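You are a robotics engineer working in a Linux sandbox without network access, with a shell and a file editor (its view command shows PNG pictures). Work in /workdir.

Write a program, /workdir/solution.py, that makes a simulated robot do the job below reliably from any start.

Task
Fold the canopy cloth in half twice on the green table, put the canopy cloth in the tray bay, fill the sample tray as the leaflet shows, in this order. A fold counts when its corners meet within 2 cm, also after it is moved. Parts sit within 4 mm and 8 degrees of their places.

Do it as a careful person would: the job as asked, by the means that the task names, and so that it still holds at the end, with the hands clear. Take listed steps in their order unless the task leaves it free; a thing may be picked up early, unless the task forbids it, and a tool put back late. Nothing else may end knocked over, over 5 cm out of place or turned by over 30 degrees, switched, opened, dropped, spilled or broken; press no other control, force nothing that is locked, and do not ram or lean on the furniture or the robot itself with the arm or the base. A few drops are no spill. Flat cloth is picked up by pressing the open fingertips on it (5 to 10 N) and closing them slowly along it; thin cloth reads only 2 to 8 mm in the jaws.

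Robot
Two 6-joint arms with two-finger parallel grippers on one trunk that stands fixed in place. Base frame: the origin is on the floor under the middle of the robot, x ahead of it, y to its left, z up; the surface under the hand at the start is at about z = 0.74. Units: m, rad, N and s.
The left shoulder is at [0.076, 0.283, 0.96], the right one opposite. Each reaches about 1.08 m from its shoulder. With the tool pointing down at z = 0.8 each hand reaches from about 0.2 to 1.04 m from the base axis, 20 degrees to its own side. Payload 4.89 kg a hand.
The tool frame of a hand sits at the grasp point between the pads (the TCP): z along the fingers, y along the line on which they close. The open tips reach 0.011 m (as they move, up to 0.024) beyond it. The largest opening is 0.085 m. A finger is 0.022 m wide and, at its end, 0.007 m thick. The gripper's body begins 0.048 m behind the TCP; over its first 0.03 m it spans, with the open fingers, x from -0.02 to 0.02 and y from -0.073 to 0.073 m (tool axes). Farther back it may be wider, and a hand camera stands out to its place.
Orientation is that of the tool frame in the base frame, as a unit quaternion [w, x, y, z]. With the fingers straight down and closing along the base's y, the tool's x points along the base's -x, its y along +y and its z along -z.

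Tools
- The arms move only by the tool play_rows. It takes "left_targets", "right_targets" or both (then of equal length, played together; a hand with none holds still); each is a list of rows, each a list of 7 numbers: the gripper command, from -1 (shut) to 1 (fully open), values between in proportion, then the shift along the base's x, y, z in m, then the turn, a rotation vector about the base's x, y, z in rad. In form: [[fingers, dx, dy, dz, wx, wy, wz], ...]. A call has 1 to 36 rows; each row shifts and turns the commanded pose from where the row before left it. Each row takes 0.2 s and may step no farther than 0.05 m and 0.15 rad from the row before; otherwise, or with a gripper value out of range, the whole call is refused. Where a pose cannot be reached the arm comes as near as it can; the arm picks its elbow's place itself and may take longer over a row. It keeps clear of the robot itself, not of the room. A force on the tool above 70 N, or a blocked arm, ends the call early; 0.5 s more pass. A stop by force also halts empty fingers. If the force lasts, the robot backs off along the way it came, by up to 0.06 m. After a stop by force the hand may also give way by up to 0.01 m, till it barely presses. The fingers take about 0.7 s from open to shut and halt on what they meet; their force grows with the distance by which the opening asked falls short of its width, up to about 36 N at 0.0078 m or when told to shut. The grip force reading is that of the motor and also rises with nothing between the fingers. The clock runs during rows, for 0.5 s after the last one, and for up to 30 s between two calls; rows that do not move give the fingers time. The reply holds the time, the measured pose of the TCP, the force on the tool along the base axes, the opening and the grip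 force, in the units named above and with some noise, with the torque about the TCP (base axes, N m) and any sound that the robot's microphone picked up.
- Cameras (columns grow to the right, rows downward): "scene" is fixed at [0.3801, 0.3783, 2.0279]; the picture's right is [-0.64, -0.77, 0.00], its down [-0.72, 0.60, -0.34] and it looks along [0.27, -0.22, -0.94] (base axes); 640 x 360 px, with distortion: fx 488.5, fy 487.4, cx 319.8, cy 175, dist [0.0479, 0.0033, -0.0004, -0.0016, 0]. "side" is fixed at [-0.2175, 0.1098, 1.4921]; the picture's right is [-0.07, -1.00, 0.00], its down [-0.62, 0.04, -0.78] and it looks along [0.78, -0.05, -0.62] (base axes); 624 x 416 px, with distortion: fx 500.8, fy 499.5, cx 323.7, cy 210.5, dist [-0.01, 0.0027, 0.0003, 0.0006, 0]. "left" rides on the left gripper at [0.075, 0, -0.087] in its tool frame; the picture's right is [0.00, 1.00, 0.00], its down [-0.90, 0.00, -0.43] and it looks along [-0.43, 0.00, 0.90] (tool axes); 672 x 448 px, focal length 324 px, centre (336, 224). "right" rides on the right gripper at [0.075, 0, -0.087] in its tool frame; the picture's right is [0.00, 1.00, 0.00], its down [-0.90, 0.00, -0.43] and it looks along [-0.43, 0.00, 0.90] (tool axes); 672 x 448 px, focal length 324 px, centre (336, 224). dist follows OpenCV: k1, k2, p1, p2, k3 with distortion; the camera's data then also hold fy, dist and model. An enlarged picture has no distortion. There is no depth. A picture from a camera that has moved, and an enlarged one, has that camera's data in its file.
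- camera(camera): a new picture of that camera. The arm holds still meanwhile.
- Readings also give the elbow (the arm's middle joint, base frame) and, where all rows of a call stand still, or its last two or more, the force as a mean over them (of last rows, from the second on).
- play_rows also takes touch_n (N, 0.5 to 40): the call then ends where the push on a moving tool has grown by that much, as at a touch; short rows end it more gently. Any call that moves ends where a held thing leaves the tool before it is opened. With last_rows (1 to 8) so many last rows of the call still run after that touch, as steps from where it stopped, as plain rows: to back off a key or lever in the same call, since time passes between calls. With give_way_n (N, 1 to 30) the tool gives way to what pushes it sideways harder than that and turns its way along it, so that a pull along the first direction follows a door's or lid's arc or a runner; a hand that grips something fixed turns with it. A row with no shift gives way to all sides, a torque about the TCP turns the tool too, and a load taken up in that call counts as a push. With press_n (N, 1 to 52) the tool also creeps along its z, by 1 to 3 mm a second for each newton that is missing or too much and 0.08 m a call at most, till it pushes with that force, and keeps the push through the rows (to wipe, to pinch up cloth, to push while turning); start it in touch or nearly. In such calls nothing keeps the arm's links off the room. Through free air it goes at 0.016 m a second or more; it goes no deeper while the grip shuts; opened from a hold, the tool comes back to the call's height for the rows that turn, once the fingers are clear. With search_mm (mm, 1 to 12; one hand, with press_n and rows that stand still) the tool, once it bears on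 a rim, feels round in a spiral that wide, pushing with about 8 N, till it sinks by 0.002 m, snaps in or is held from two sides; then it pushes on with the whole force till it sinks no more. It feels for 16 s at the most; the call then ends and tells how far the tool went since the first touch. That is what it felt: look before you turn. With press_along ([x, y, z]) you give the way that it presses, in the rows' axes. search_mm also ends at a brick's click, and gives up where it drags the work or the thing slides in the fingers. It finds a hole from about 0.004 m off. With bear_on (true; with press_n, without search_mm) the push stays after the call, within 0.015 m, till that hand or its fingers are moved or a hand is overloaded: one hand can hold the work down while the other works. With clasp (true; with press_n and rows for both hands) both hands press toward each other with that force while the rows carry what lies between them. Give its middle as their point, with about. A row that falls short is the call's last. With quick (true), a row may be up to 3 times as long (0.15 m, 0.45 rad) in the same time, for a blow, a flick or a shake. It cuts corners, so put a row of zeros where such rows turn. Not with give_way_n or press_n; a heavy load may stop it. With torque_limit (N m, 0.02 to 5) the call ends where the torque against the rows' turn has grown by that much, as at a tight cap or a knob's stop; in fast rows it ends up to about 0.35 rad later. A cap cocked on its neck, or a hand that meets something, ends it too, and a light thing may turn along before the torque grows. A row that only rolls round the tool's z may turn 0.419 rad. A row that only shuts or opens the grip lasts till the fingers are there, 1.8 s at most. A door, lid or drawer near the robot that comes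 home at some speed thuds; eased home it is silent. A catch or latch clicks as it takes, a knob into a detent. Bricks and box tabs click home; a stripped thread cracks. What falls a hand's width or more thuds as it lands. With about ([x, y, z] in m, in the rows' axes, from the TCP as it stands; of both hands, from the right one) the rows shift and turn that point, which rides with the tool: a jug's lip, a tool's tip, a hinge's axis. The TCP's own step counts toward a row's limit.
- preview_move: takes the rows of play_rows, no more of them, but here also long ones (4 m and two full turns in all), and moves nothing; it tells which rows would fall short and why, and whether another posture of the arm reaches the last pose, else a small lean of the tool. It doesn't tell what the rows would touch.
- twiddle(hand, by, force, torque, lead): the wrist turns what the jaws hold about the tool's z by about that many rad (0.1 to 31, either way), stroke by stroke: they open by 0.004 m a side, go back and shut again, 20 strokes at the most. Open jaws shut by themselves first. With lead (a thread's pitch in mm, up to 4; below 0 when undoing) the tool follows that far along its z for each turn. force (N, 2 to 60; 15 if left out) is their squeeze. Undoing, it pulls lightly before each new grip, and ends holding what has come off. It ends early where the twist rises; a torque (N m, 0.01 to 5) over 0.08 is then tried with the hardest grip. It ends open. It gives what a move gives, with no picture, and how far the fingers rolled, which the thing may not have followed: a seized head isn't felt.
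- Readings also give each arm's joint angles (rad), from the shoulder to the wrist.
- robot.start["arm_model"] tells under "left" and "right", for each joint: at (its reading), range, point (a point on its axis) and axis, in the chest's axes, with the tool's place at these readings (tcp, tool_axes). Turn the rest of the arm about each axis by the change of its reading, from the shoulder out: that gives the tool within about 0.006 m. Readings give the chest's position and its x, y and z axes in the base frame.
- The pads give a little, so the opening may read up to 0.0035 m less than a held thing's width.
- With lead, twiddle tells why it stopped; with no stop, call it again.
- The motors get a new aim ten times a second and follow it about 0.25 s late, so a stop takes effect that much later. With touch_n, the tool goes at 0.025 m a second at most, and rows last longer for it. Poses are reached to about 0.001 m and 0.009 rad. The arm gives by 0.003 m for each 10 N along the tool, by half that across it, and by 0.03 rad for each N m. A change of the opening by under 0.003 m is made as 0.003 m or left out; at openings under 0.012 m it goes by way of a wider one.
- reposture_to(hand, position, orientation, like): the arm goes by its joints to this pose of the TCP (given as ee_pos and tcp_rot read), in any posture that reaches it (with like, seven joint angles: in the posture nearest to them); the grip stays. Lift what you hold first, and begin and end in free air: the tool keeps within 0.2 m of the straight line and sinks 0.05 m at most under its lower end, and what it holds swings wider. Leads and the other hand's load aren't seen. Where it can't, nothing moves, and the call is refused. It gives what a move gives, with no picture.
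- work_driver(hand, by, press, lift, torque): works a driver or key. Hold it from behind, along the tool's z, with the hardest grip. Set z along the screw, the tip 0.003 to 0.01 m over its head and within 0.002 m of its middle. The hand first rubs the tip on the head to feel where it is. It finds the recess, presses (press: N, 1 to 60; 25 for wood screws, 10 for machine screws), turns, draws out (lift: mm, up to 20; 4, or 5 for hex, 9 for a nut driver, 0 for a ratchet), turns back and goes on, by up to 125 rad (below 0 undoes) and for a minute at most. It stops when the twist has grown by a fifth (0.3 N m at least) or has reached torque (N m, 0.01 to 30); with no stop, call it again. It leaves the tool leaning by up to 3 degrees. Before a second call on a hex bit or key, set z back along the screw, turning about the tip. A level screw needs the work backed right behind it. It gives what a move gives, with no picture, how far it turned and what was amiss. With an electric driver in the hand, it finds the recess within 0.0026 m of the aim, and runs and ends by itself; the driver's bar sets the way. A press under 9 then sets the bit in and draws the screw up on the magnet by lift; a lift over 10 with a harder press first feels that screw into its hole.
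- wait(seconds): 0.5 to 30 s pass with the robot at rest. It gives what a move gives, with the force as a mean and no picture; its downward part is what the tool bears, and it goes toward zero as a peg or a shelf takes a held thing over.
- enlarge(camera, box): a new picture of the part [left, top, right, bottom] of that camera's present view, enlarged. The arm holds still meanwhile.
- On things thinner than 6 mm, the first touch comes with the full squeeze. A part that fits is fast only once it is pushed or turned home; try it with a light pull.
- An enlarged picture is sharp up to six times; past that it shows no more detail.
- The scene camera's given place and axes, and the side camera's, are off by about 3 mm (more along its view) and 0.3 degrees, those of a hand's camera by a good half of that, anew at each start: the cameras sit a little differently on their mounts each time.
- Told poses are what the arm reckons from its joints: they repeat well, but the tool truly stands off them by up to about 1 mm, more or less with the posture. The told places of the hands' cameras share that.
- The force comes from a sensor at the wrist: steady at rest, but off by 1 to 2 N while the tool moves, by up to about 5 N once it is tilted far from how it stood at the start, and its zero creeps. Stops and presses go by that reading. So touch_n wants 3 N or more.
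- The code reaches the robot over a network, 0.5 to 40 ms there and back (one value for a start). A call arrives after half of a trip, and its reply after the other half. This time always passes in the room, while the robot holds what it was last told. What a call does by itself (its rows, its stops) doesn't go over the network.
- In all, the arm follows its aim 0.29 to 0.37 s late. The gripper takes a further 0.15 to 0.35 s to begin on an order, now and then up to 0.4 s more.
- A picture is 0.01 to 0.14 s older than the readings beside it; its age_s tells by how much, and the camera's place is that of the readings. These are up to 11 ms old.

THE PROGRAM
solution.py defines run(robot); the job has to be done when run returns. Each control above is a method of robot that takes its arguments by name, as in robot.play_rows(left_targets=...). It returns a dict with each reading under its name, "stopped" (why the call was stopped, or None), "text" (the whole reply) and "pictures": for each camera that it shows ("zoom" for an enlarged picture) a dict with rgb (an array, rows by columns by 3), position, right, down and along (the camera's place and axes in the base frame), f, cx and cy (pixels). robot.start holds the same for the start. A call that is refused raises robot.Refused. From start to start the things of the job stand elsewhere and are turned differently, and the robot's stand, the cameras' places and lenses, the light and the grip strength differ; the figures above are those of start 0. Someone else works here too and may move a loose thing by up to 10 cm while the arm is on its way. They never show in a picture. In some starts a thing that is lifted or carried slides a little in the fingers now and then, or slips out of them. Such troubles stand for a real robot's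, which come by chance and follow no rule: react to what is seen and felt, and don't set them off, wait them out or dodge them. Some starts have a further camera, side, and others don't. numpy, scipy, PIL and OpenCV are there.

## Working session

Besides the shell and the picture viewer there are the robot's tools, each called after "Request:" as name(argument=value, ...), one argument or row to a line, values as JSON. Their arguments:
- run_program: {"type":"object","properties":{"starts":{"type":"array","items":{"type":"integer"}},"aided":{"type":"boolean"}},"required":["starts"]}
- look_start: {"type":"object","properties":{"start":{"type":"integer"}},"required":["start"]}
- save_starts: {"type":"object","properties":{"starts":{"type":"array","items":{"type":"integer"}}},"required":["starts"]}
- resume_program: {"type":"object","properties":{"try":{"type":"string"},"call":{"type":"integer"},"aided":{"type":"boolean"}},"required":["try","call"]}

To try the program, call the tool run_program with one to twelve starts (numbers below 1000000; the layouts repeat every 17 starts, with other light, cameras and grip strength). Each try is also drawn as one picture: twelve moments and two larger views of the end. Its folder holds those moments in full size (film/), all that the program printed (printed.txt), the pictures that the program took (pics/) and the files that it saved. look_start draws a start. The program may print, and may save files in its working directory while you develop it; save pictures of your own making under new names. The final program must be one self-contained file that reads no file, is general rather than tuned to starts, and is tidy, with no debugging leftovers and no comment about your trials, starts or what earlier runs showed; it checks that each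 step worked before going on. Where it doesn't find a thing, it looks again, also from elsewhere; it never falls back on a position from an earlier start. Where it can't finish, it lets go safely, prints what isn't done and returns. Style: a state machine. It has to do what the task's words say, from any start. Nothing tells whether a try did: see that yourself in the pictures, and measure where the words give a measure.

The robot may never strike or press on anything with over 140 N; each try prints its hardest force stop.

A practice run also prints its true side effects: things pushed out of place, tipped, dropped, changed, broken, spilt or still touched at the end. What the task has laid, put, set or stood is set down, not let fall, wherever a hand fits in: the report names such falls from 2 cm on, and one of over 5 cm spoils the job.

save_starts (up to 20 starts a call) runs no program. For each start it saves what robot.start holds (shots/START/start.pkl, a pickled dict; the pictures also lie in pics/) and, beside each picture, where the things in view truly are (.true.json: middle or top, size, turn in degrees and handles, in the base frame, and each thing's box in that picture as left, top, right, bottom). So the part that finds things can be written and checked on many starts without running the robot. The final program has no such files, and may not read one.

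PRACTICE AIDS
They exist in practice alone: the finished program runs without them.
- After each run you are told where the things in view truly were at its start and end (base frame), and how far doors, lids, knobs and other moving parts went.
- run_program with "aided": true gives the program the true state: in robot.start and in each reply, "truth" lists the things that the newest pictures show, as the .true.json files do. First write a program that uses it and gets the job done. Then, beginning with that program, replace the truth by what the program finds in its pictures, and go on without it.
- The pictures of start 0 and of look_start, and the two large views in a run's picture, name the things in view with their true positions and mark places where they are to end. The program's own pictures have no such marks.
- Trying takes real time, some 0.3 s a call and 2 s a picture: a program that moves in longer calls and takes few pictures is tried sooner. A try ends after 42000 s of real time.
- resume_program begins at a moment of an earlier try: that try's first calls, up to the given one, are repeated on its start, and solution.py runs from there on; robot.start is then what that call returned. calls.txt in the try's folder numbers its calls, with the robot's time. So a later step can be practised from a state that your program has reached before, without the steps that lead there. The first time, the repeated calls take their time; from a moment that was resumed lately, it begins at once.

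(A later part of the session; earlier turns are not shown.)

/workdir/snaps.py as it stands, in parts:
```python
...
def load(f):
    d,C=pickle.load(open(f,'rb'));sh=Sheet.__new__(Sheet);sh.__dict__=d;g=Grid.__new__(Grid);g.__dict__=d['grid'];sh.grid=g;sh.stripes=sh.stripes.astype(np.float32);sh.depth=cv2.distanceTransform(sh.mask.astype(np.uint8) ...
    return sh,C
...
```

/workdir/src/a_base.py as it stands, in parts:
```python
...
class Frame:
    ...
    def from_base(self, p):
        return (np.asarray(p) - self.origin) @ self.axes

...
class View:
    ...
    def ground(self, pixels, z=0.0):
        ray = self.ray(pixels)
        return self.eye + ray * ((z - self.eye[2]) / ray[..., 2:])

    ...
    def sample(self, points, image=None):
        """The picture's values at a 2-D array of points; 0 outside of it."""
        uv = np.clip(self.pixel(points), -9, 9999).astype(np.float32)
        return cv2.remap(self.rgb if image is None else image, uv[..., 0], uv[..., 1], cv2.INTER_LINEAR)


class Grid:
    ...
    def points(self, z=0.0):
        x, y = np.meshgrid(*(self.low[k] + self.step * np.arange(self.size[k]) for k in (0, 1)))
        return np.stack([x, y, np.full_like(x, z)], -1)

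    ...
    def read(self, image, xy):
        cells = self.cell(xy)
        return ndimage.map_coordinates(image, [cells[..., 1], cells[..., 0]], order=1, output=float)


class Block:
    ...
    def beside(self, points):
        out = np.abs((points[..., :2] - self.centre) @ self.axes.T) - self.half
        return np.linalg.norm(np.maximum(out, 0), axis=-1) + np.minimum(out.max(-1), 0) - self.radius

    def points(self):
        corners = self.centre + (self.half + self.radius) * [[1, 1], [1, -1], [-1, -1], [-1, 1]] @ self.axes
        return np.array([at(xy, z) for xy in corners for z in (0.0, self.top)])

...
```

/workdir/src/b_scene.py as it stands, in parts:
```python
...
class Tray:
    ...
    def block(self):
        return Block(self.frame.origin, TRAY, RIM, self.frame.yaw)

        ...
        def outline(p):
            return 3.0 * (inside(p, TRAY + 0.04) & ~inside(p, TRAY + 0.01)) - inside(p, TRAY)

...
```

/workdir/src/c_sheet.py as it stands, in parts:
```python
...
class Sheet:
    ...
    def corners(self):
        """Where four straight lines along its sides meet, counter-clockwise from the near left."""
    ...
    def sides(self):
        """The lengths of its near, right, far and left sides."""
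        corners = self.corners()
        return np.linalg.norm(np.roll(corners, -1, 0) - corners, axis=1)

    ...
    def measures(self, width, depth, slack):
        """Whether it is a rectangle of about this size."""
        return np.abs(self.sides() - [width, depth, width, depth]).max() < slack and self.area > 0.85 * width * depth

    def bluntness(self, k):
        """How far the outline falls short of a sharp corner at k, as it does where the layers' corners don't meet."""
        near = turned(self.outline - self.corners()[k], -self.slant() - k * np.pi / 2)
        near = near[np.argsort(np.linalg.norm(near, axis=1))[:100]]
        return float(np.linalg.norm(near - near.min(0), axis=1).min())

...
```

```bash
cd /workdir; cat src/c_sheet.py; sed -n 1,330p src/d_cloth.py
```

```text
# ---------------------------------------------------------------- seeing the cloth

SIDE = 0.28
STRIPE_INSETS = (0.022, 0.033)
STRIPE_WIDTH = 0.012
STRIPE_PITCH = 0.056


def strip_end(view, frame):
    """The frame moved onto the cloth's far right corner, which lies under the camera, if the picture shows that near it."""
    edges = Edges.joined([Edges.line((0.0, -0.07), (0.0, -0.01), 0.003, 20), Edges.line((-0.01, 0.0), (-0.125, 0.0), 0.003, 30)])
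    found, count = align(frame, view, [(edges, 1 - greenness(view.rgb), 0.3)], (0.025, 0.008), 0.003)
    return found if count >= 32 else frame


class Tip:
    """A point of the cloth's outline, its two edges, and how like one of its own corners it looks."""

    def __init__(self, xy, edges, likeness):
        self.xy, self.edges, self.likeness = xy, edges, likeness
        self.inward = unit(edges[0] + edges[1])
        self.angle = float(np.arccos(np.clip(edges[0] @ edges[1], -1, 1)))


class Sheet:
    """The cloth as one picture shows it, mapped onto the table."""

    def __init__(self, view, centre, reach, tray, height=0.003):
        self.grid = Grid(np.asarray(centre[:2]) - reach, np.asarray(centre[:2]) + reach, 0.001)
        points = self.grid.points(height)
        self.rgb = view.sample(points)
        self.seen = ndimage.binary_erosion(view.shows(points)) & inside(points, TABLE + [0.0, 0.2])
        self.on_green = (points[..., 1] > FRONT + 0.003) & (tray.block().beside(points) > 0.008)
        red, green, blue = log_colours(self.rgb, 1.0).transpose(2, 0, 1)
        self.stripes = green - blue + 1.5 * (green - red)
        self.mask = self._cut_out(blue - green, blue - red)
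        self.area = self.mask.sum() * self.grid.step ** 2
        self.found, self.open = self.area > 0.006, self.area > 0.84 * SIDE ** 2
        if self.found:
            rows, columns = np.nonzero(self.mask)
            self.middle = self.grid.place([columns.mean(), rows.mean()])
            self.whole = not (ndimage.binary_dilation(self.mask, iterations=3) & ~self.seen).any()
            self.outline = self._trace()
            self.depth = cv2.distanceTransform(self.mask.astype(np.uint8), cv2.DIST_L2, 5) * self.grid.step

    def _cut_out(self, blueness, depth):
        if not self.seen.any():
            return self.seen
        table = self.seen & (blueness < np.percentile(blueness[self.seen], 10) + 0.08)
        blueness, depth = blueness - np.median(blueness[table]), depth - np.median(depth[table])
        sure = self.seen & (blueness > 0.55) & (depth > 0.5)
        likely = (sure | self.seen & self.on_green & (blueness > 0.4) & (depth > 0.22)).astype(np.uint8)
        labels, count = ndimage.label(cv2.morphologyEx(likely, cv2.MORPH_OPEN, np.ones((3, 3), np.uint8)))
        votes = np.bincount(labels[sure], minlength=count + 1)
        votes[0] = 0
        if votes.max() < 200:
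            return np.zeros_like(sure)
        return ndimage.binary_fill_holes(labels == votes.argmax())

    def _trace(self):
        """The outline, counter-clockwise, a point to each millimetre."""
        contours, _ = cv2.findContours(self.mask.astype(np.uint8), cv2.RETR_EXTERNAL, cv2.CHAIN_APPROX_NONE)
        line = max(contours, key=len)
        line = line[::1 if cv2.contourArea(line, oriented=True) > 0 else -1, 0].astype(float)
        line = ndimage.gaussian_filter1d(line, 1.0, axis=0, mode="wrap")
        along = np.concatenate([[0], np.cumsum(np.linalg.norm(np.diff(line, axis=0), axis=1))])
        marks = np.arange(0, along[-1], 1.0)
        return self.grid.place(np.stack([np.interp(marks, along, line[:, k]) for k in (0, 1)], -1))

    def covers(self, xy):
        return self.grid.read(self.mask.astype(np.float32), xy)

    def unmoved(self, view, nearest=FRONT):
        """Whether another picture shows hardly any of the table just within the outline, beyond that y."""
        inward = (np.roll(self.outline, -5, 0) - np.roll(self.outline, 5, 0)) @ [[0, 100], [-100, 0]]
        within = np.column_stack([self.outline + 0.01 * inward, np.full(len(inward), 0.004)])[None]
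        seen = view.shows(within) & (self.outline[:, 1] > nearest)
        return (seen & (view.sample(within, greenness(view.rgb)) > 0.6)).sum() <= 0.12 * seen.sum()

    def corners(self):
        """Where four straight lines along its sides meet, counter-clockwise from the near left."""
        box = cv2.boxPoints(cv2.minAreaRect(self.outline.astype(np.float32))).astype(float)
        box = np.array(sorted(box, key=lambda corner: heading(corner - box.mean(0))))
        for _ in range(2):
            lines = []
            for a, b in zip(box, np.roll(box, -1, 0)):
                along, off = turned(self.outline - a, -heading(b - a)).T
                near = (np.abs(along / norm(b - a) - 0.5) < 0.42) & (off < 0.045)
                if near.sum() < 20:
                    return box
                lines.append(cv2.fitLine(self.outline[near].astype(np.float32), cv2.DIST_L1, 0, 1e-4, 1e-3).ravel())
            normals = np.array([left_of(line[:2]) for line in lines])
            offsets = np.array([normal @ line[2:] for normal, line in zip(normals, lines)])
            box = np.array([np.linalg.lstsq(normals[[k - 1, k]], offsets[[k - 1, k]], rcond=None)[0] for k in range(4)])
        return box

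    def sides(self):
        """The lengths of its near, right, far and left sides."""
        corners = self.corners()
        return np.linalg.norm(np.roll(corners, -1, 0) - corners, axis=1)

    def slant(self):
        """How far its sides are turned from those of the table."""
        a, b, c, d = self.corners()
        return heading(b + c - a - d + left_of(a + b - c - d))

    def measures(self, width, depth, slack):
        """Whether it is a rectangle of about this size."""
        return np.abs(self.sides() - [width, depth, width, depth]).max() < slack and self.area > 0.85 * width * depth

    def bluntness(self, k):
        """How far the outline falls short of a sharp corner at k, as it does where the layers' corners don't meet."""
        near = turned(self.outline - self.corners()[k], -self.slant() - k * np.pi / 2)
        near = near[np.argsort(np.linalg.norm(near, axis=1))[:100]]
        return float(np.linalg.norm(near - near.min(0), axis=1).min())

    def notch(self, k):
        """How deep the outline is dented beside corner k, as it is where an edge has a pleat."""
        corners = self.corners()
        tip = (self.outline @ (corners[k] - corners[k - 2])).argmax()
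        near = self.grid.cell(np.roll(self.outline, 70 - tip, 0)[:140]).astype(np.float32)
        hull = cv2.convexHull(near)
        return max(cv2.pointPolygonTest(hull, cell.tolist(), True) for cell in near) * self.grid.step

    def _beyond_stripe(self, a, b):
        """How far each point of the outline lies beyond the last stripe along the side from a to b."""
        along, steps = unit(b - a), np.arange(-0.02, 0.11, 0.001)
        marks = np.arange(0.0, norm(b - a), 0.002)
        patch = a + marks[:, None, None] * along + steps[:, None] * left_of(along)
        stripes, within = self.grid.read(self.stripes, patch), self.grid.read(self.depth, patch) > 0.002
        ridges = (stripes[:, 11:-11] - np.maximum(stripes[:, 22:], stripes[:, :-22])) * (within[:, 22:] & within[:, :-22])
        waves = np.maximum(ridges, 0) ** 2 * np.interp(steps[11:-11], [0.04, 0.07], [1.0, 0.3])
        waves = ndimage.gaussian_filter1d(waves @ np.exp(2j * np.pi * (steps[11:-11] - 0.014) / STRIPE_PITCH), 4)
        turns = np.unwrap(np.angle(waves)) / (2 * np.pi)
        line = 0.014 + STRIPE_PITCH * (turns - np.round(np.median(turns)))
        return np.interp((self.outline - a) @ along, marks, line) - (self.outline - a) @ left_of(along)

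    def _shortfalls(self):
        """The ways from each point of the outline to where the stripes put the near, right, far and left edges."""
        corners = self.corners()
        ends = list(zip(corners, np.roll(corners, -1, 0)))
        beyond = [self._beyond_stripe(a, b) for a, b in ends]
        margins = [np.percentile(np.sort(out)[-250:], 75) for out in beyond]

        def doubt(k):
            """How unlikely it is that side k has the narrow margin and the opposite side the wide one."""
            missing = np.subtract(STRIPE_INSETS, [margins[k], margins[k - 2]])
            return np.sqrt(np.abs(missing) * np.where(missing < 0, 3, 1)).sum()

        return np.array([np.outer(np.maximum(STRIPE_INSETS[int(doubt(k) > doubt(k - 2))] - beyond[k], 0), left_of(unit(a - b)))
                         for k, (a, b) in enumerate(ends)])

    def lacks(self, k):
        """(point of the outline, way from it to the flat cloth's outline) at corner k, then along its two edges."""
        corners, ways = self.corners(), self._shortfalls()
        j = np.linalg.norm(ways[k] + ways[k - 1], axis=1).argmin()
        found = [(self.outline[j], ways[k, j] + ways[k - 1, j])]
        for share, (side, end) in itertools.product((0.1, 0.21, 0.32, 0.43), ((k, k - 3), (k - 1, k - 1))):
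            j = np.linalg.norm(self.outline - corners[k] - share * (corners[end] - corners[k]), axis=1).argmin()
            found.append((self.outline[j], ways[side, j]))
        return found

    def flaws(self):
        """How far each corner falls short of that of the cloth laid flat."""
        ways = self._shortfalls()
        return np.linalg.norm(ways + np.roll(ways, 1, 0), axis=-1).min(1)

    def skew(self):
        """By how much the diagonal from the near left corner is longer than the other."""
        a, b, c, d = (self.lacks(k)[0][0] for k in range(4))
        return norm(a - c) - norm(b - d)

    def stripe_offset(self, xy, way, band=0.01):
        """How far from xy, along way, the nearest stripe crosses."""
        steps = np.linspace(-STRIPE_PITCH, STRIPE_PITCH, 113)
        patch = xy + steps[:, None, None] * way + np.linspace(-band, band, 21)[None, :, None] * left_of(way)
        profile = self.grid.read(self.stripes, patch).mean(1) * np.hanning(len(steps))
        return float(np.angle(profile @ np.exp(2j * np.pi * steps / STRIPE_PITCH))) * STRIPE_PITCH / (2 * np.pi)

    def carried_to(self, other, turn):
        """The map of places on this sheet to those on the other, which is it after a slide and about this turn."""
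        rows, columns = np.nonzero(self.mask[::6, ::6])
        spots = self.grid.place(6 * np.column_stack([columns, rows])) - self.middle
        turn = max(turn + np.radians(np.arange(-45, 46, 5)),
                   key=lambda t: other.covers(other.middle + turned(spots, t)).mean() - 0.03 * abs(t - turn))
        return lambda xy: other.middle + turned(xy - self.middle, turn)

    def _angles(self, span):
        back, on = (np.roll(self.outline, k, 0) - self.outline for k in (span, -span))
        return np.arctan2(on[:, 0] * back[:, 1] - on[:, 1] * back[:, 0], (on * back).sum(1)) % (2 * np.pi)

    def tips(self):
        line = self.outline
        angle = np.minimum(self._angles(18), self._angles(45) + 0.1)
        sharpest = (angle == ndimage.minimum_filter1d(angle, 31, mode="wrap")) & (angle < 2.35)
        clear = ndimage.binary_erosion(self.seen, iterations=6).astype(np.float32)
        tips = []
        for k in np.nonzero(sharpest & (self.grid.read(clear, line) > 0.5))[0]:
            edges = [unit(line[(k + sense * 30) % len(line)] - line[(k + sense * 4) % len(line)]) for sense in (1, -1)]
            xy = line[k] - 0.001 * unit(edges[0] + edges[1])
            tips.append(Tip(xy, edges, self._corner_likeness(xy, edges)))
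        return tips

    def _corner_likeness(self, xy, edges):
        """At its own corners, the cloth's first stripes cross at set distances from both edges."""
        steps = np.arange(0.004, 0.047, 0.002)
        patch = xy + steps[:, None, None] * edges[0] + steps[None, :, None] * edges[1]
        inside = self.covers(patch) > 0.5
        if inside.mean() < 0.7:
            return 0.0
        seen = self.grid.read(self.stripes, patch)[inside]
        seen = unit(seen - seen.mean())
        insets = np.arange(0.014, 0.04, 0.0015)
        trust = np.exp(-0.5 * (np.abs(insets[:, None] + 0.001 - STRIPE_INSETS).min(1) / 0.007) ** 2)
        bands = np.clip((STRIPE_WIDTH / 2 - np.abs(steps - insets[:, None])) / 0.005 + 0.5, 0, 1)
        drawn = np.maximum(bands[:, None, :, None], bands[None, :, None, :])[:, :, inside]
        drawn = drawn - drawn.mean(-1, keepdims=True)
        match = drawn @ seen / (np.linalg.norm(drawn, axis=-1) + 1e-9)
        square = np.exp(-0.5 * (np.arcsin(np.clip(edges[0] @ edges[1], -1, 1)) / 0.45) ** 2)
        return float(max((match * trust * trust[:, None]).max(), 0) * square)


# ---------------------------------------------------------------- handling the cloth

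PINCH = 0.036
DOWN = [0.0, 0.0, -1.0]


class Pinch:
    """A hand's pose on the cloth, which finger stays still (+1, -1 or 0 for neither) and its yaw for laying."""

    def __init__(self, pose, steady=0.0, lay_yaw=None):
        self.pose, self.steady, self.lay_yaw = pose, steady, lay_yaw

    def spot(self):
        return (self.pose.p + finger_length(PINCH) * self.pose.axes[:, 2])[:2]

    def shut(self):
        return self.pose.moved(at(self.steady * PINCH / 2 * left_of(toward(self.pose.yaw)), 0))


class ClothHands:
    """The ways in which the hands take, move and lay the cloth."""

    OPENING = PINCH

    def __init__(self, rig, tray):
        self.rig, self.tray = rig, tray

    def right_edge(self):
        """How far toward the tray the cloth is laid."""
        return min(self.tray.block().points()[:, 0].min() - 0.03, 0.1)

    def level(self, hand, xy, yaw, opening=PINCH, shift=0.0, without=()):
        """The pose with both fingertips down at xy, from which the hand can shift along its jaws, or None."""
        rig = self.rig
        way = toward(yaw) * np.sign(np.cos(yaw - rig.bearing(hand, at(xy, 0))))
        lean = np.zeros(2)
        for spot in (xy + shift * left_of(toward(yaw)), xy):
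            pose = rig.tipped(hand, at(spot, 0.004), yaw, lean, way, opening, most=0.85 - norm(lean))
            if pose is None:
                return None
            lean = pose.lean
        pose = pose.moved(at(unit(lean) * min(norm(lean), 0.3) * 0.012, 0.009 * np.sin(norm(lean)) - 0.004))
        return pose if rig.room(hand, pose, opening, without) > 0.002 else None

    def across(self, hand, xy, way):
        """The handiest yaw at which the jaws close along way."""
        bearing = self.rig.bearing(hand, at(xy, 0))
        return bearing + wrap(heading(way) + np.pi / 2 - bearing, np.pi)

    def hover(self, hand, pose, height):
        """The pose over the given one, leaning more if the reach asks for it."""
        tip = pose.p + finger_length(0.0) * pose.axes[:, 2] + height * UP
        return self.rig.tipped(hand, tip, pose.yaw, pose.lean) or pose.backed(height)

    def touch_down(self, poses):
        """Lowers each hand from just over its pose till it touches."""
        for hand, pose in poses.items():
            self.rig.go(hand, pose.moved(-0.008 * UP), touch_n=4)

    def work_jaws(self, grips, start, end, force):
        """Shuts or opens the fingers slowly while they press on the cloth."""
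        rig = self.rig
        openings = [start, *np.linspace(start, end, 1 + round(abs(end - start) / 0.0065)), end, end]
        rows = {}
        for hand, grip in grips.items():
            steady = grip.steady * left_of(toward(rig.pose(hand).yaw))
            rows[hand] = [rig.row(hand, at(steady * (before - after) / 2, 0), jaws=after)
                          for before, after in zip(openings, openings[1:])]
            rig.jaws[hand] = end
        if not rig.play(rows, press_n=force, press_along=DOWN):
            rig.set_jaws({hand: end for hand in grips})

    def approach(self, grips):
        self.rig.move({hand: [self.hover(hand, grip.pose, 0.14)] for hand, grip in grips.items()},
                      jaws={hand: self.OPENING for hand in grips})

    def come_down(self, poses):
        self.rig.move({hand: [pose.moved(0.04 * UP), pose.moved(0.014 * UP)] for hand, pose in poses.items()})
        self.touch_down(poses)

    def hold_down(self, hand):
        self.rig.play({hand: [self.rig.row(hand)] * 3}, press_n=8, press_along=DOWN, bear_on=True)

    def gather(self, grips):
        for hand, grip in grips.items():
            self.work_jaws({hand: grip}, self.OPENING, 0.0, 7.5)

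    def pinch(self, grips):
        """Pinches the cloth up from over it and lifts it a little; unless all hands hold it, they let go again."""
        rig = self.rig
        self.come_down({hand: grip.pose for hand, grip in grips.items()})
        self.gather(grips)
        rig.move({hand: [rig.pose(hand).moved(0.02 * UP)] for hand in grips}, speed=0.1)
        held = self.holding(grips)
        if len(held) < len(grips):
            self.unpinch(held)
            self.leave(grips)
        return len(held) == len(grips)

    def holds(self, hand):
        return self.rig.width(hand) > 0.0006

    def holding(self, grips):
        return {hand: grip for hand, grip in grips.items() if self.holds(hand)}

    def unpinch(self, grips, stroke=False):
        """Sets the pinched cloth down and opens each pinch out again; with stroke, on to the cloth's edge."""
        rig = self.rig
        for hand in grips:
            self.touch_down({hand: rig.pose(hand).moved(-rig.tip(hand)[2] * UP)})
        for hand, grip in grips.items():
            self.work_jaws({hand: grip}, 0.0, PINCH + 0.01, 4)
            outward = -grip.steady * left_of(toward(rig.pose(hand).yaw))
            if stroke and len(grips) > 1 and outward[0] * OUTWARD[hand] > 0.9:
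                rig.go(hand, rig.pose(hand).moved(at(0.032 * outward, 0)), speed=0.04, press_n=3, press_along=DOWN)
                if hand == "left":
                    self.hold_down(hand)

    def rise(self, hands, height):
        self.rig.insist({hand: [self.hover(hand, self.rig.pose(hand), z) for z in (0.03, height)] for hand in hands})

    def leave(self, hands):
        rig = self.rig
        if any(rig.jaws[hand] < 0.018 for hand in hands):
            rig.set_jaws({hand: max(rig.jaws[hand], PINCH) for hand in hands})
        self.rise(hands, 0.12)

    def slide(self, hand, sheet, opening, track):
        """Presses the open fingertips on the cloth's middle and takes it along a track of (xy, turn), if it can."""
        rig = self.rig
        track = [(sheet.middle, 0.0)] + track
        yaws = rig.bearing(hand, at(track[-1][0], 0)) - track[-1][1] / 2 + np.radians(np.arange(-75, 76, 15))

        def footing(k):
            soles = sheet.middle + np.outer([-1, 1], left_of(toward(yaws[k]))) * (opening / 2 + 0.003)
            return min(sheet.grid.read(sheet.depth, soles).min(), 0.025) - 0.001 * abs(k - 5)

        for k in sorted(range(len(yaws)), key=footing, reverse=True):
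            poses = [self.level(hand, xy, yaws[k] + turn, opening) for xy, turn in track]
            if all(poses):
                break
        else:
            return False
        rig.go(hand, self.hover(hand, poses[0], 0.1), poses[0].moved(0.03 * UP), jaws=opening)
        rig.go(hand, poses[0].moved(-0.008 * UP), touch_n=3)
        lift = (rig.pose(hand).p - poses[0].p)[2]
        rig.go(hand, *[pose.moved(lift * UP) for pose in poses[1:]], speed=0.07, turn=0.6, press_n=3, press_along=DOWN)
        self.rise([hand], 0.1)
        return True


class Smoother(ClothHands):
    """Opens and flattens edges and corners that are curled or turned over."""

    PATS = [(0.065, 0.012), (0.038, 0.012), (0.02, 0.028), (0.008, 0.008)]

    def _pat(self, hand, spots, way, travel, floor=0.0):
        """Presses the shut fingertips on these spots, going that far along way as they come down."""
        rig, yaw, poses = self.rig, self.across(hand, spots[0], way), []
        for xy in spots:
            over = rig.tipped(hand, at(xy - travel * way, floor + 0.022), yaw, most=0.8)
            pose = over and rig.tipped(hand, at(xy, floor), yaw, over.lean, most=0.2)
            if pose and min(rig.room(hand, p, without=["tray"] * (floor > 0)) for p in (over, pose)) > 0.002:
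                poses.append((over, pose))
        for k, (over, pose) in enumerate(poses):
            rig.go(hand, self.hover(hand, rig.pose(hand), 0.022) if k else self.hover(hand, over, 0.05), over, jaws=0.0)
            rig.go(hand, pose.moved(0.002 * UP), pose.moved(-0.004 * UP), touch_n=4)
        if poses:
            self.rise([hand], 0.07)

    def _sweep(self, xy, way, first, last, lean, force):
        """One fingertip holds the cloth down at xy while the jaws open along way; a lean lifts the other off it."""
        rig, hand = self.rig, "left"
        yaw = self.across(hand, xy, way)
        steady = -np.sign(way @ left_of(toward(yaw)))
        pose = self.level(hand, xy + first / 2 * way, yaw, first, steady * (first - last) / 2)
        openings = [opening for opening in np.arange(last, first + 0.009, -0.005).round(3)
                    if pose and rig.room(hand, pose.moved(at((opening - first) / 2 * way, 0)), opening) > 0.003]
        if openings:
            pose = Pose(pose.p, yaw, pose.lean + lean * way)
            rig.go(hand, self.hover(hand, pose, 0.05), pose.moved(0.018 * UP), jaws=first)
            self.touch_down({hand: pose})
            self.work_jaws({hand: Pinch(pose, steady)}, first, openings[0], force)
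            self.rise([hand], 0.05)

    @staticmethod
    def _corner(sheet, k):
        """A place on the outline at the corner that a fingertip covers, the way outward and what is lacking."""
        xy, lack = sheet.lacks(k)[0]
        aside = left_of(unit(lack))
        return xy + 0.014 * (unit(sheet.middle - xy) @ aside) * aside, unit(lack), norm(lack)

    def ease_out(self, sheet, k):
        """A corner that lacks little has mostly a pleat; one that lacks much is turned over."""
        if sheet.flaws()[k] < 0.014:
            self.stretch_out(sheet, k, PINCH)
        else:
            self.brush_out(sheet, k)

    def stretch_out(self, sheet, k, span=0.05):
        """Draws a pleat at the corner out."""
        xy, way, _ = self._corner(sheet, k)
        self._sweep(xy - (0.011 + span) * way, way, span, span + 0.02, 0.0, 10)

    def pat_out(self, sheet, k):
        """Flattens a corner that is curled up."""
        xy, way, lack = self._corner(sheet, k)
        self._pat("left", [xy - 0.015 * way, xy + (lack - 0.006) * way], way, 0.012)

    def brush_out(self, sheet, k):
        """Opens a corner that is turned over on top, and its edges."""
        hems = [(xy, unit(lack), norm(lack)) for xy, lack in sheet.lacks(k)[1:] if norm(lack) > 0.009]
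        for xy, way, lack in [self._corner(sheet, k)] + hems:
            length = max(2 * lack + 0.036, 0.068)
            self._sweep(xy + (lack - length) * way, way, 0.013, min(length, 0.08), 0.04, 7)

    def square_up(self, sheet, skew):
        """Draws the cloth out along the diagonal that is too short by skew."""
        rig = self.rig
        ends = sheet.corners()[[3, 1] if skew > 0 else [0, 2]]
        way = unit(ends[0] - ends[1])
        spots = {hand: xy + 0.06 * OUTWARD[hand] * way for hand, xy in zip(HANDS, ends)}
        poses = {hand: self.level(hand, xy, rig.bearing(hand, at(xy, 0))) for hand, xy in spots.items()}
        if all(poses.values()) and rig.apart(poses, PINCH) > 0.015:
            self.approach({hand: Pinch(pose) for hand, pose in poses.items()})
            self.come_down(poses)
            self.hold_down("right")
            pull = min(abs(skew) + 0.003, 0.022) * way
            rig.go("left", rig.pose("left").moved(at(pull, 0)), speed=0.012, press_n=5, press_along=DOWN)
            self.leave(HANDS)

    def _pats(self, sheet, k):
        """Spots along the packet's near or far end up to its corner k, and the way out over that end."""
        corners = sheet.corners()
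        along, inward = (unit(corners[j] - corners[k]) for j in (1 - k, 3 - k))
        return corners[k] + np.dot(self.PATS, [along, inward]), -inward

    def pat_packet(self, sheet, k):
        """Flattens the end of the packet that was turned over, toward its free corners at k."""
        self._pat("left", *self._pats(sheet, k), 0.008)

    def pat_in_bay(self, hand, sheet, k):
        """Flattens the free corners at k of the packet in the bay."""
        (spots, way), tray, room = self._pats(sheet, k), self.tray, BAY_SIZE / 2 - 0.018
        spots = tray.frame.from_base([at(xy, 0) for xy in spots[2:]])
        self._pat(hand, [tray.place(np.clip(p[:2], BAY - room, BAY + room))[:2] for p in spots], way, 0.008, FLOOR)


class Spreader(ClothHands):
    """Opens the cloth out: both hands take the two likeliest corners, draw it taut and lay it."""

    FAR_EDGE = -0.03
    YAWS = ((90, 270), (180,))
    LIFT = [(-0.12, 0.32), (-0.22, 0.32)]
    TRAIL = [(-0.24, 0.33), (-0.22, 0.25), (-0.08, 0.06), (-0.04, 0.03)]
    # After so many lays that leave the cloth doubled, its layers are parted.
    PATIENCE = 5

    def __init__(self, rig, tray):
        super().__init__(rig, tray)
        self.forget()

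    def forget(self):
        self.known, self.taken = [], []
        self.laid, self.slid, self.stalled = False, None, False
        self.slides = self.misses = self.doubled = 0

    def unfold(self, sheet):
        """Starts anew on a cloth that lies folded along its near side, with its far corners bare."""
        self.forget()
        corners = sheet.corners()
        self.taken, self.known = list(corners[:2]), [(xy, 1.0) for xy in corners[2:]]

    def peel_next(self, corners):
        """Starts anew on a cloth whose own corners lie on each other at these places."""
        self.forget()
        self.known, self.doubled = [(xy, 1.2) for xy in corners], self.PATIENCE

    def advance(self, sheet):
        """One step toward a flat cloth; gives the place where the cloth then lies."""
        self.doubled = self.doubled + self.laid if sheet.area < 0.58 * SIDE ** 2 else 0
        self._recall(sheet)
        if self.doubled >= self.PATIENCE or self.tray.block().beside(sheet.middle) < 0.03:
            return self._fetch(sheet)
        pairs = self._pairs(sheet)
        for merit, a, b in pairs:
            if merit < pairs[0][0] - (0.15, 0.5, 9.0)[min(self.slides, 2)]:
                break
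            grips = self._grips(sheet, a, b)
            if grips:
                self.stalled = sheet.open
                return self._take(grips, dict(zip(HANDS, (a, b))))
        if pairs and self.slides < 2 and self._arrange(sheet, *pairs[0][1:]):
            return self.rig.tip("left")[:2]
        for tip in sorted(sheet.tips(), key=lambda t: -self._worth(t) - 3 * norm(t.xy - sheet.middle)):
            grip = self._grip("left", sheet, tip, 0.0)
            if grip:
                return self._take({"left": grip}, {"left": tip})
        return self._fetch(sheet)

    def _recall(self, sheet):
        """Brings what is known of the corners up to date: what trails behind a lay is nearly always one."""
        if self.slid:
            follow = self.slid[0].carried_to(sheet, self.slid[1])
            self.known = [(follow(xy), value) for xy, value in self.known]
            self.taken = [follow(xy) for xy in self.taken]
        if self.laid:
            free = [tip.xy for tip in sheet.tips() if all(norm(tip.xy - xy) > 0.09 for xy in self.taken)]
            if free:
                tail = max(free, key=lambda xy: min(norm(xy - held) for held in self.taken))
                depth = self.FAR_EDGE - tail[1]
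                self.known += [(xy, 0.85 if xy is tail else 0.3 + 0.45 * ((self.FAR_EDGE - xy[1]) / depth) ** 4)
                               for xy in free if xy is tail or xy[1] < self.FAR_EDGE - 0.6 * depth]
        self.slid, self.laid = None, False

    def _worth(self, tip):
        """How likely the tip is one of the cloth's own corners."""
        near = [(norm(xy - tip.xy), value) for xy, value in self.known if norm(xy - tip.xy) < 0.045]
        prior = min(near)[1] if near else np.interp(tip.angle, [0.9, 1.7, 2.3], [0.4, 0.15, 0.0])
        return float(max(prior, np.interp(tip.likeness, [0.4, 0.8], [0, 1]))) + 0.15 * tip.likeness

    def _pairs(self, sheet):
        """(merit, left tip, right tip), the best first."""
        found = []
        tips = sheet.tips()
        for a in tips:
            for b in tips:
                line = b.xy - a.xy
```

```bash
cd /workdir; grep -n "class View" -A62 src/a_base.py; grep -n "def view" -A22 src/a_base.py; grep -n "class Tray" -A22 src/b_scene.py; grep -n "def table" -A10 fake.py; grep -n "^BAY\|^FLOOR\|^PLATE\|^FRONT\|^TABLE" src/*.py; ls runs/064_start980/pics | sed -n '20,60p' | tr '\n' ' '
```

```text
119:class View:
120-    """A picture with its camera's data, in a given frame."""
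121-
122-    def __init__(self, picture, frame):
123-        self.rgb = np.asarray(picture["rgb"])
124-        self.height, self.width = self.rgb.shape[:2]
125-        self.eye = frame.from_base(picture["position"])
126-        axes = np.array([picture[k] for k in ("right", "down", "along")], float) @ frame.axes
127-        self.axes = Rotation.from_matrix(axes).as_matrix()
128-        self.focal = np.array([picture["f"], picture.get("fy", picture["f"])], float)
129-        self.centre = np.array([picture["cx"], picture["cy"]], float) - 0.5
130-        self.dist = np.array(picture.get("dist", np.zeros(5)), float)
131-        self.free = np.pad(np.ones((self.height - 4, self.width - 4), np.uint8), 2)
132-
133-    def remounted(self, error):
134-        """The same picture from a camera that is shifted and turned by error, in its own axes."""
135-        view = copy.copy(self)
136-        view.eye = self.eye + error[:3] @ self.axes
137-        view.axes = Rotation.from_rotvec(error[3:]).as_matrix() @ self.axes
138-        return view
139-
140-    def _bend(self, n):
141-        k1, k2, p1, p2, k3 = self.dist[:5]
142-        x, y = n[..., 0], n[..., 1]
143-        r2 = np.minimum(x * x + y * y, 3.0)
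144-        k = 1 + r2 * (k1 + r2 * (k2 + r2 * k3))
145-        return np.stack([x * k + 2 * p1 * x * y + p2 * (r2 + 2 * x * x),
146-                         y * k + p1 * (r2 + 2 * y * y) + 2 * p2 * x * y], -1)
147-
148-    def pixel(self, points):
149-        c = (np.asarray(points, float) - self.eye) @ self.axes.T
150-        n = c[..., :2] / np.maximum(c[..., 2:], 1e-4)
151-        return (self._bend(n) if self.dist.any() else n) * self.focal + self.centre
152-
153-    def ray(self, pixels):
154-        seen = (np.asarray(pixels, float) - self.centre) / self.focal
155-        n = seen
156-        if self.dist.any():
157-            for _ in range(6):
158-                n = n + seen - self._bend(n)
159-        return np.concatenate([n, np.ones_like(n[..., :1])], -1) @ self.axes
160-
161-    def ground(self, pixels, z=0.0):
162-        ray = self.ray(pixels)
163-        return self.eye + ray * ((z - self.eye[2]) / ray[..., 2:])
164-
165-    def shows(self, points):
166-        uv = np.round(np.clip(self.pixel(points), 0, [self.width - 1, self.height - 1])).astype(int)
167-        return self.free[uv[..., 1], uv[..., 0]] > 0
168-
169-    def frames(self, points):
170-        """Whether all the points lie well before the camera, and some of them in its picture."""
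171-        size = np.array([self.width, self.height])
172-        return ((points - self.eye) @ self.axes[2]).min() > 0.07 and inside(self.pixel(points), size, size / 2).any()
173-
174-    def without(self, things):
175-        """The same picture, in which these things count as not seen."""
176-        view = copy.copy(self)
177-        view.free = self.free.copy()
178-        for thing in things:
179-            view.hide(thing.points())
180-        return view
181-
340:    def view(self, camera, box=None):
341-        """A new picture, or that part of it enlarged."""
342-        if box is None:
343-            picture = self.call("camera", camera=camera)["pictures"][camera]
344-        else:
345-            picture = self.call("enlarge", camera=camera, box=[int(round(v)) for v in box])["pictures"]["zoom"]
346-        view = View(picture, self.frame)
347-        if camera in HANDS:
348-            pose = self.pose(camera)
349-            fingers, body = hand_outline(self.width(camera))
350-            for part in (fingers, body[body[:, 0] < 0.02]):
351-                for side in (-1, 1):
352-                    view.hide(pose.p + part[part[:, 1] * side >= 0] @ pose.axes.T)
353-            view = view.remounted(self.mounts[camera])
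354-        return view
355-
356-    def wait(self, seconds):
357-        self.call("wait", seconds=seconds)
358-
359-    def width(self, hand):
360-        return self.last[hand + "_width"]
361-
362-    def force(self, hand):
179:class Tray:
180-    """Where the sample tray lies, and which of its sockets are still open."""
181-
182-    def __init__(self):
183-        self.frame = None
184-        self.open = set(range(len(SOCKETS)))
185-        self.table_colour = np.log([105.0, 140.0, 100.0])
186-
187-    def place(self, xy, z=0.0):
188-        return self.frame.to_base(at(xy, z))
189-
190-    def block(self):
191-        return Block(self.frame.origin, TRAY, RIM, self.frame.yaw)
192-
193-    def plate_edges(self):
194-        label = [(-0.0483, -0.165), (-0.0483, -0.1768), (0.0483, -0.1768), (0.0483, -0.165)]
195-        return Edges.joined([Edges.ring(*SOCKETS[k], PLATE) for k in self.open]
196-                            + [Edges.line((0.09, 0.0034), (-0.09, 0.0034), PLATE, 36)]
197-                            + [Edges.line(a, b, PLATE, 8) for a, b in zip(label, label[1:] + label[:1])])
198-
199-    def rim_edges(self, view):
200-        x, y = TRAY / 2
201-        sides = []
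src/b_scene.py:5:TABLE_HEIGHT = 0.74
src/b_scene.py:6:TABLE = np.array([1.2, 0.68])
src/b_scene.py:7:FRONT = -TABLE[1] / 2
src/b_scene.py:10:BAY = np.array([0.0, 0.092])
src/b_scene.py:11:BAY_SIZE = np.array([0.2, 0.174])
014_left.png 017_left.json 017_left.png 021_right.json 021_right.png 023_right.json 023_right.png 025_right.json 025_right.png 028_right.json 028_right.png 030_zoom.json 030_zoom.png 038_zoom.json 038_zoom.png 046_zoom.json 046_zoom.png 064_zoom.json 064_zoom.png 072_zoom.json 072_zoom.png 1009_zoom.json 1009_zoom.png 100_zoom.json 100_zoom.png 1015_zoom.json 1015_zoom.png 1021_zoom.json 1021_zoom.png 1044_zoom.json 1044_zoom.png 1051_zoom.json 1051_zoom.png 1053_left.json 1053_left.png 1056_left.json 1056_left.png 1058_left.json 1058_left.png 1060_left.json 1060_left.png 
```

```bash
cd /workdir; cat > h64.py <<'E'
# history of a clean run from its pictures: H(run) -> list of dict(t,kind,view,sheet,...)
import glob,json,re,sys,os,cv2,pickle,numpy as np
g={};exec(''.join(open('/workdir/src/'+f).read() for f in 'a_base.py b_scene.py c_sheet.py'.split()),g)
def frames(n):
    l=n%17
    if l in(2,10,13): o,y=(.94,.11),-90
    elif l in(4,11): o,y=(.94,.16),-90
    elif l in(6,12): o,y=(.94,.06),-90
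    else: o,y=(.919,.156),-135
    F=g['Frame']([*o,.74],np.radians(y));T=g['Tray']();T.frame=g['Frame']([.225,-.118,0],0);return F,T
def pics(run):
    fs=sorted([f for f in glob.glob(run+'/pics/*.png') if not os.path.basename(f).startswith('000')],key=lambda f:int(os.path.basename(f).split('_')[0]))
    calls=[l.split() for l in open(run+'/calls.txt')];calls=[(int(c[0]),float(c[1])) for c in calls if c[3] in('camera','enlarge')]
    return [(f,*c) for f,c in zip(fs,calls)],len(fs),len(calls)
def view(f,F):
    d=json.load(open(f[:-3]+'json'));d['rgb']=cv2.imread(f)[...,::-1].copy();return g['View'](d,F)
def H(run):
    n=int(run.split('start')[1]);F,T=frames(n);out=[]
    for f,c,t in pics(run)[0]:
        d=json.load(open(f[:-3]+'json'));e=F.from_base(d['position'])
        r=dict(f=f,call=c,t=t,eye=e,kind='-');out.append(r)
        if 'zoom' not in f or abs(d['f']-506.2)>2: continue
        v=view(f,F);place=v.ground(np.array([336.,224.]));s=g['Sheet'](v,place,.28,T)
        if not s.found: r['kind']='none';continue
        S=.28;m=s.middle;bay=T.block().beside(m)<0
        r['kind']='bay' if bay and s.measures(S/2,S/2,.03) else 'flat' if s.open else 'strip' if s.measures(S,S/2,.018) and e[2]<.5 else 'edge' if e[2]<.55 and s.outline[:,1].min()<-.341 else 'pack' if s.measures(S/2,S/2,.025) and e[2]<.4 else 'x'
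        r.update(blunt=[s.bluntness(k)*1000 for k in range(4)],sides=s.sides()*1000,area=s.area/S**2,corners=s.corners(),place=place)
    return out
if __name__=='__main__':
    for run in sorted(glob.glob(sys.argv[1])):
        h=H(run);pickle.dump(h,open('tmp/h_'+os.path.basename(run)+'.pkl','wb'));print(run,pics(run)[1:])
E
(python h64.py 'runs/064_start97*'; python h64.py 'runs/064_start98[0-3]') & python h64.py 'runs/064_start98[4-9]'; wait
cat > s64.py <<'E'
import pickle,glob,sys,numpy as np
for p in sorted(glob.glob('tmp/h_%s*.pkl'%sys.argv[1])):
    h=[r for r in pickle.load(open(p,'rb')) if r['kind']!='-'];s='';last=None
    for r in h:
        k=r['kind']
        if k in('strip','pack','bay'): s+=(' \n   %d '%r['t'] if k=='strip' else ' ')+k[0].upper()+'('+','.join('%.0f'%b if k=='strip' else '%.1f'%b for b in (r['blunt'][2:] if k=='pack' else r['blunt'][:2] if k=='bay' else r['blunt']))+')'+('[%d-%d]'%(r['sides'].min(),r['sides'].max()) if k!='strip' else '')
        else: s+=k[0]
    print(p[-7:-4],s)
E
python s64.py 064
```

```text
runs/064_start978 (276, 276)
runs/064_start979 (228, 228)
runs/064_start980 (237, 237)
runs/064_start981 (173, 173)
runs/064_start982 (180, 180)
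runs/064_start983 (149, 149)
runs/064_start984 (328, 328)
runs/064_start985 (185, 185)
runs/064_start986 (141, 141)
runs/064_start987 (253, 253)
runs/064_start988 (135, 135)
runs/064_start989 (247, 247)
978 xxxxxxxxxxf 
   327 S(5,9,12,2)e P(5.8,2.7)[139-144] P(6.6,3.2)[138-144]xxxxfffff 
   637 S(5,4,2,4)e P(10.1,5.1)[139-143] P(6.6,4.4)[141-143]xxxxxxxxxxxxfffxff 
   1281 S(2,2,5,5)e P(5.6,4.0)[137-143] P(6.9,4.8)[137-144]e B(14.8,9.6)[141-154] B(13.4,9.6)[143-154]xxxxxxxxxxxxxxxxxxxxxxxxxxxxxxxxxxxffffffxffff 
   2690 S(1,1,1,7)e P(3.6,2.6)[137-142] P(3.8,3.0)[138-142]e B(2.6,7.0)[135-146]
979 xxfxfffxxxxxxxxxxxxxxxxffffffff 
   915 S(3,2,2,3)e P(4.4,6.1)[138-143] P(4.2,8.3)[138-143]xxxxfffffffxfff 
   1383 S(4,2,3,3)e P(2.1,8.0)[140-144] P(2.2,7.4)[140-144]e B(5.4,7.0)[142-147] B(5.3,7.2)[141-149]
980 xxxxxxxffffffxfffxfffxfff 
   826 S(4,5,4,2)e P(3.1,5.1)[139-144] P(3.7,4.5)[141-144]e B(5.1,17.1)[139-153] B(5.1,16.9)[138-153]xxxxffffffxffffffxxxffffffxfffffffxfffff 
   2134 S(3,5,2,3)e P(4.3,4.4)[139-143] P(2.3,3.7)[138-146]e B(3.6,4.3)[140-144]
981 xxxxxxxxxxxxxxxffffffffxfffffffxff 
   916 S(3,2,2,4)e P(2.2,4.6)[141-143] P(2.7,4.3)[142-143]e B(2.8,5.5)[143-147]
982 xxxxxffffxffffffxffffff 
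   615 S(4,2,3,3)e P(3.0,5.7)[136-143] P(4.9,6.8)[136-146]xxxxxxxff 
   975 S(2,2,3,1)e P(2.3,7.6)[138-147] P(3.8,5.9)[141-147]e B(2.1,5.0)[139-146] B(2.3,4.7)[140-146]
983 xxxxxxxxxfff 
   375 S(3,2,8,3)e P(5.3,5.0)[139-143] P(7.4,3.5)[139-146]e B(1.8,4.2)[140-146]
984 xxxffffffxff 
   340 S(3,2,4,4)e P(4.5,11.8)[139-145] P(4.9,10.0)[138-148]xxxxxxxxxxxxxxxxxxxxxxxxxffffffffffffffxfffffffffffxfffffffffffffxfffffxffffxfffffffxxxxxffffffffffxffffffffff 
   2908 S(18,7,7,3)e P(3.5,21.1)[132-149] P(5.2,22.2)[134-149]e B(8.7,15.1)[127-155] B(7.2,14.8)[129-155]xxxxfffxxffffffff 
   3527 S(2,2,1,5)e P(4.0,1.4)[136-145] P(3.0,1.5)[136-146]e B(3.8,1.3)[141-146]
985 xxxxxxxxxxfffffffxxxxxxxxffffffffxffffxxffffffxfffffff 
   1343 S(2,2,2,4)e P(2.5,5.2)[139-146] P(4.1,6.1)[140-146]e B(4.8,3.1)[135-147]
986 xxxxxxxxxxxxffffffff 
   525 S(7,5,4,2)e P(3.1,2.9)[139-142] P(3.8,2.7)[138-142]e B(9.1,4.9)[138-146]
987 xxxxxxxxxxxxxxxxxxxxxxxxxxxfffffffxffffffffxfffffffffffxffffffffff 
   1470 S(5,6,2,2)e P(3.4,4.9)[137-145] P(3.4,5.1)[138-146]e B(2.7,11.8)[141-147] B(2.7,11.9)[142-148]xxxxffff 
   1887 S(2,4,7,3)ee P(2.5,2.2)[136-141] P(5.8,8.0)[139-144]e B(5.6,4.5)[143-145] B(8.6,20.6)[144-161]xfxf 
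   2231 S(5,3,1,2)ee P(2.3,3.4)[135-143] P(3.0,3.6)[137-143]e B(9.3,1.8)[139-145]
988 xxxxff 
   254 S(3,2,5,3)e P(3.6,2.7)[137-142] P(3.5,2.1)[139-142]e B(5.5,3.0)[138-144] B(6.0,3.0)[138-145]
989 xxxxxxf 
   269 S(2,2,1,2)e P(1.6,12.3)[140-153] P(1.9,12.4)[140-152]xxxxxxxxxxxxxxxffffffxfffff 
   1029 S(5,3,2,2)e P(6.5,1.4)[140-147] P(6.5,3.4)[140-148]e B(9.6,10.8)[138-146] B(9.5,10.4)[137-146]xxxxxxxxxxxxxxxxxxxxxxxxxxxxxxxxxxxfffff 
   2147 S(3,2,3,1)e P(7.5,4.7)[140-145] P(8.3,4.4)[140-149]e B(2.7,8.9)[143-149] B(3.0,8.9)[144-151]
```

```bash
cd /workdir; cat > m64.py <<'E'
from h64 import *
def row(run,upto=None,size=330):
    n=int(run.split('start')[1]);F,T=frames(n);h=pickle.load(open('tmp/h_'+run+'.pkl','rb'))
    if upto: h=[r for r in h if r['t']<upto]
    i=max(k for k,r in enumerate(h) if r['kind']=='strip');j=max(k for k,r in enumerate(h[:i]) if r['kind']=='flat')
    rs=[h[j]]+[r for r in h[i:] if r['kind'] not in '-'];ims=[]
    for r in rs[:8]:
        v=view(r['f'],F);c=r['corners'].mean(0);R=.17 if r['sides'].max()>200 else .1
        G=g['Grid'](c-R,c+R,2*R/size);im=v.sample(G.points(.003))[::-1,:,::-1];im=cv2.resize(np.clip(255*(im/255.)**.65,0,255).astype(np.uint8),(size,size))
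        cv2.putText(im,'%d %s %d'%(n,r['kind'],r['t']),(3,14),0,.5,(255,255,255),1);ims.append(im)
    return ims+[np.zeros_like(im)]*(8-len(ims))
if __name__=='__main__':
    for a in sys.argv[1:]:
        ims=row('064_start'+a,size=480);cv2.imwrite('tmp/m_%s.png'%a,np.vstack([np.hstack(ims[:4]),np.hstack(ims[4:])]))
E
python m64.py 980 984 987
```

```text
(no output)
```

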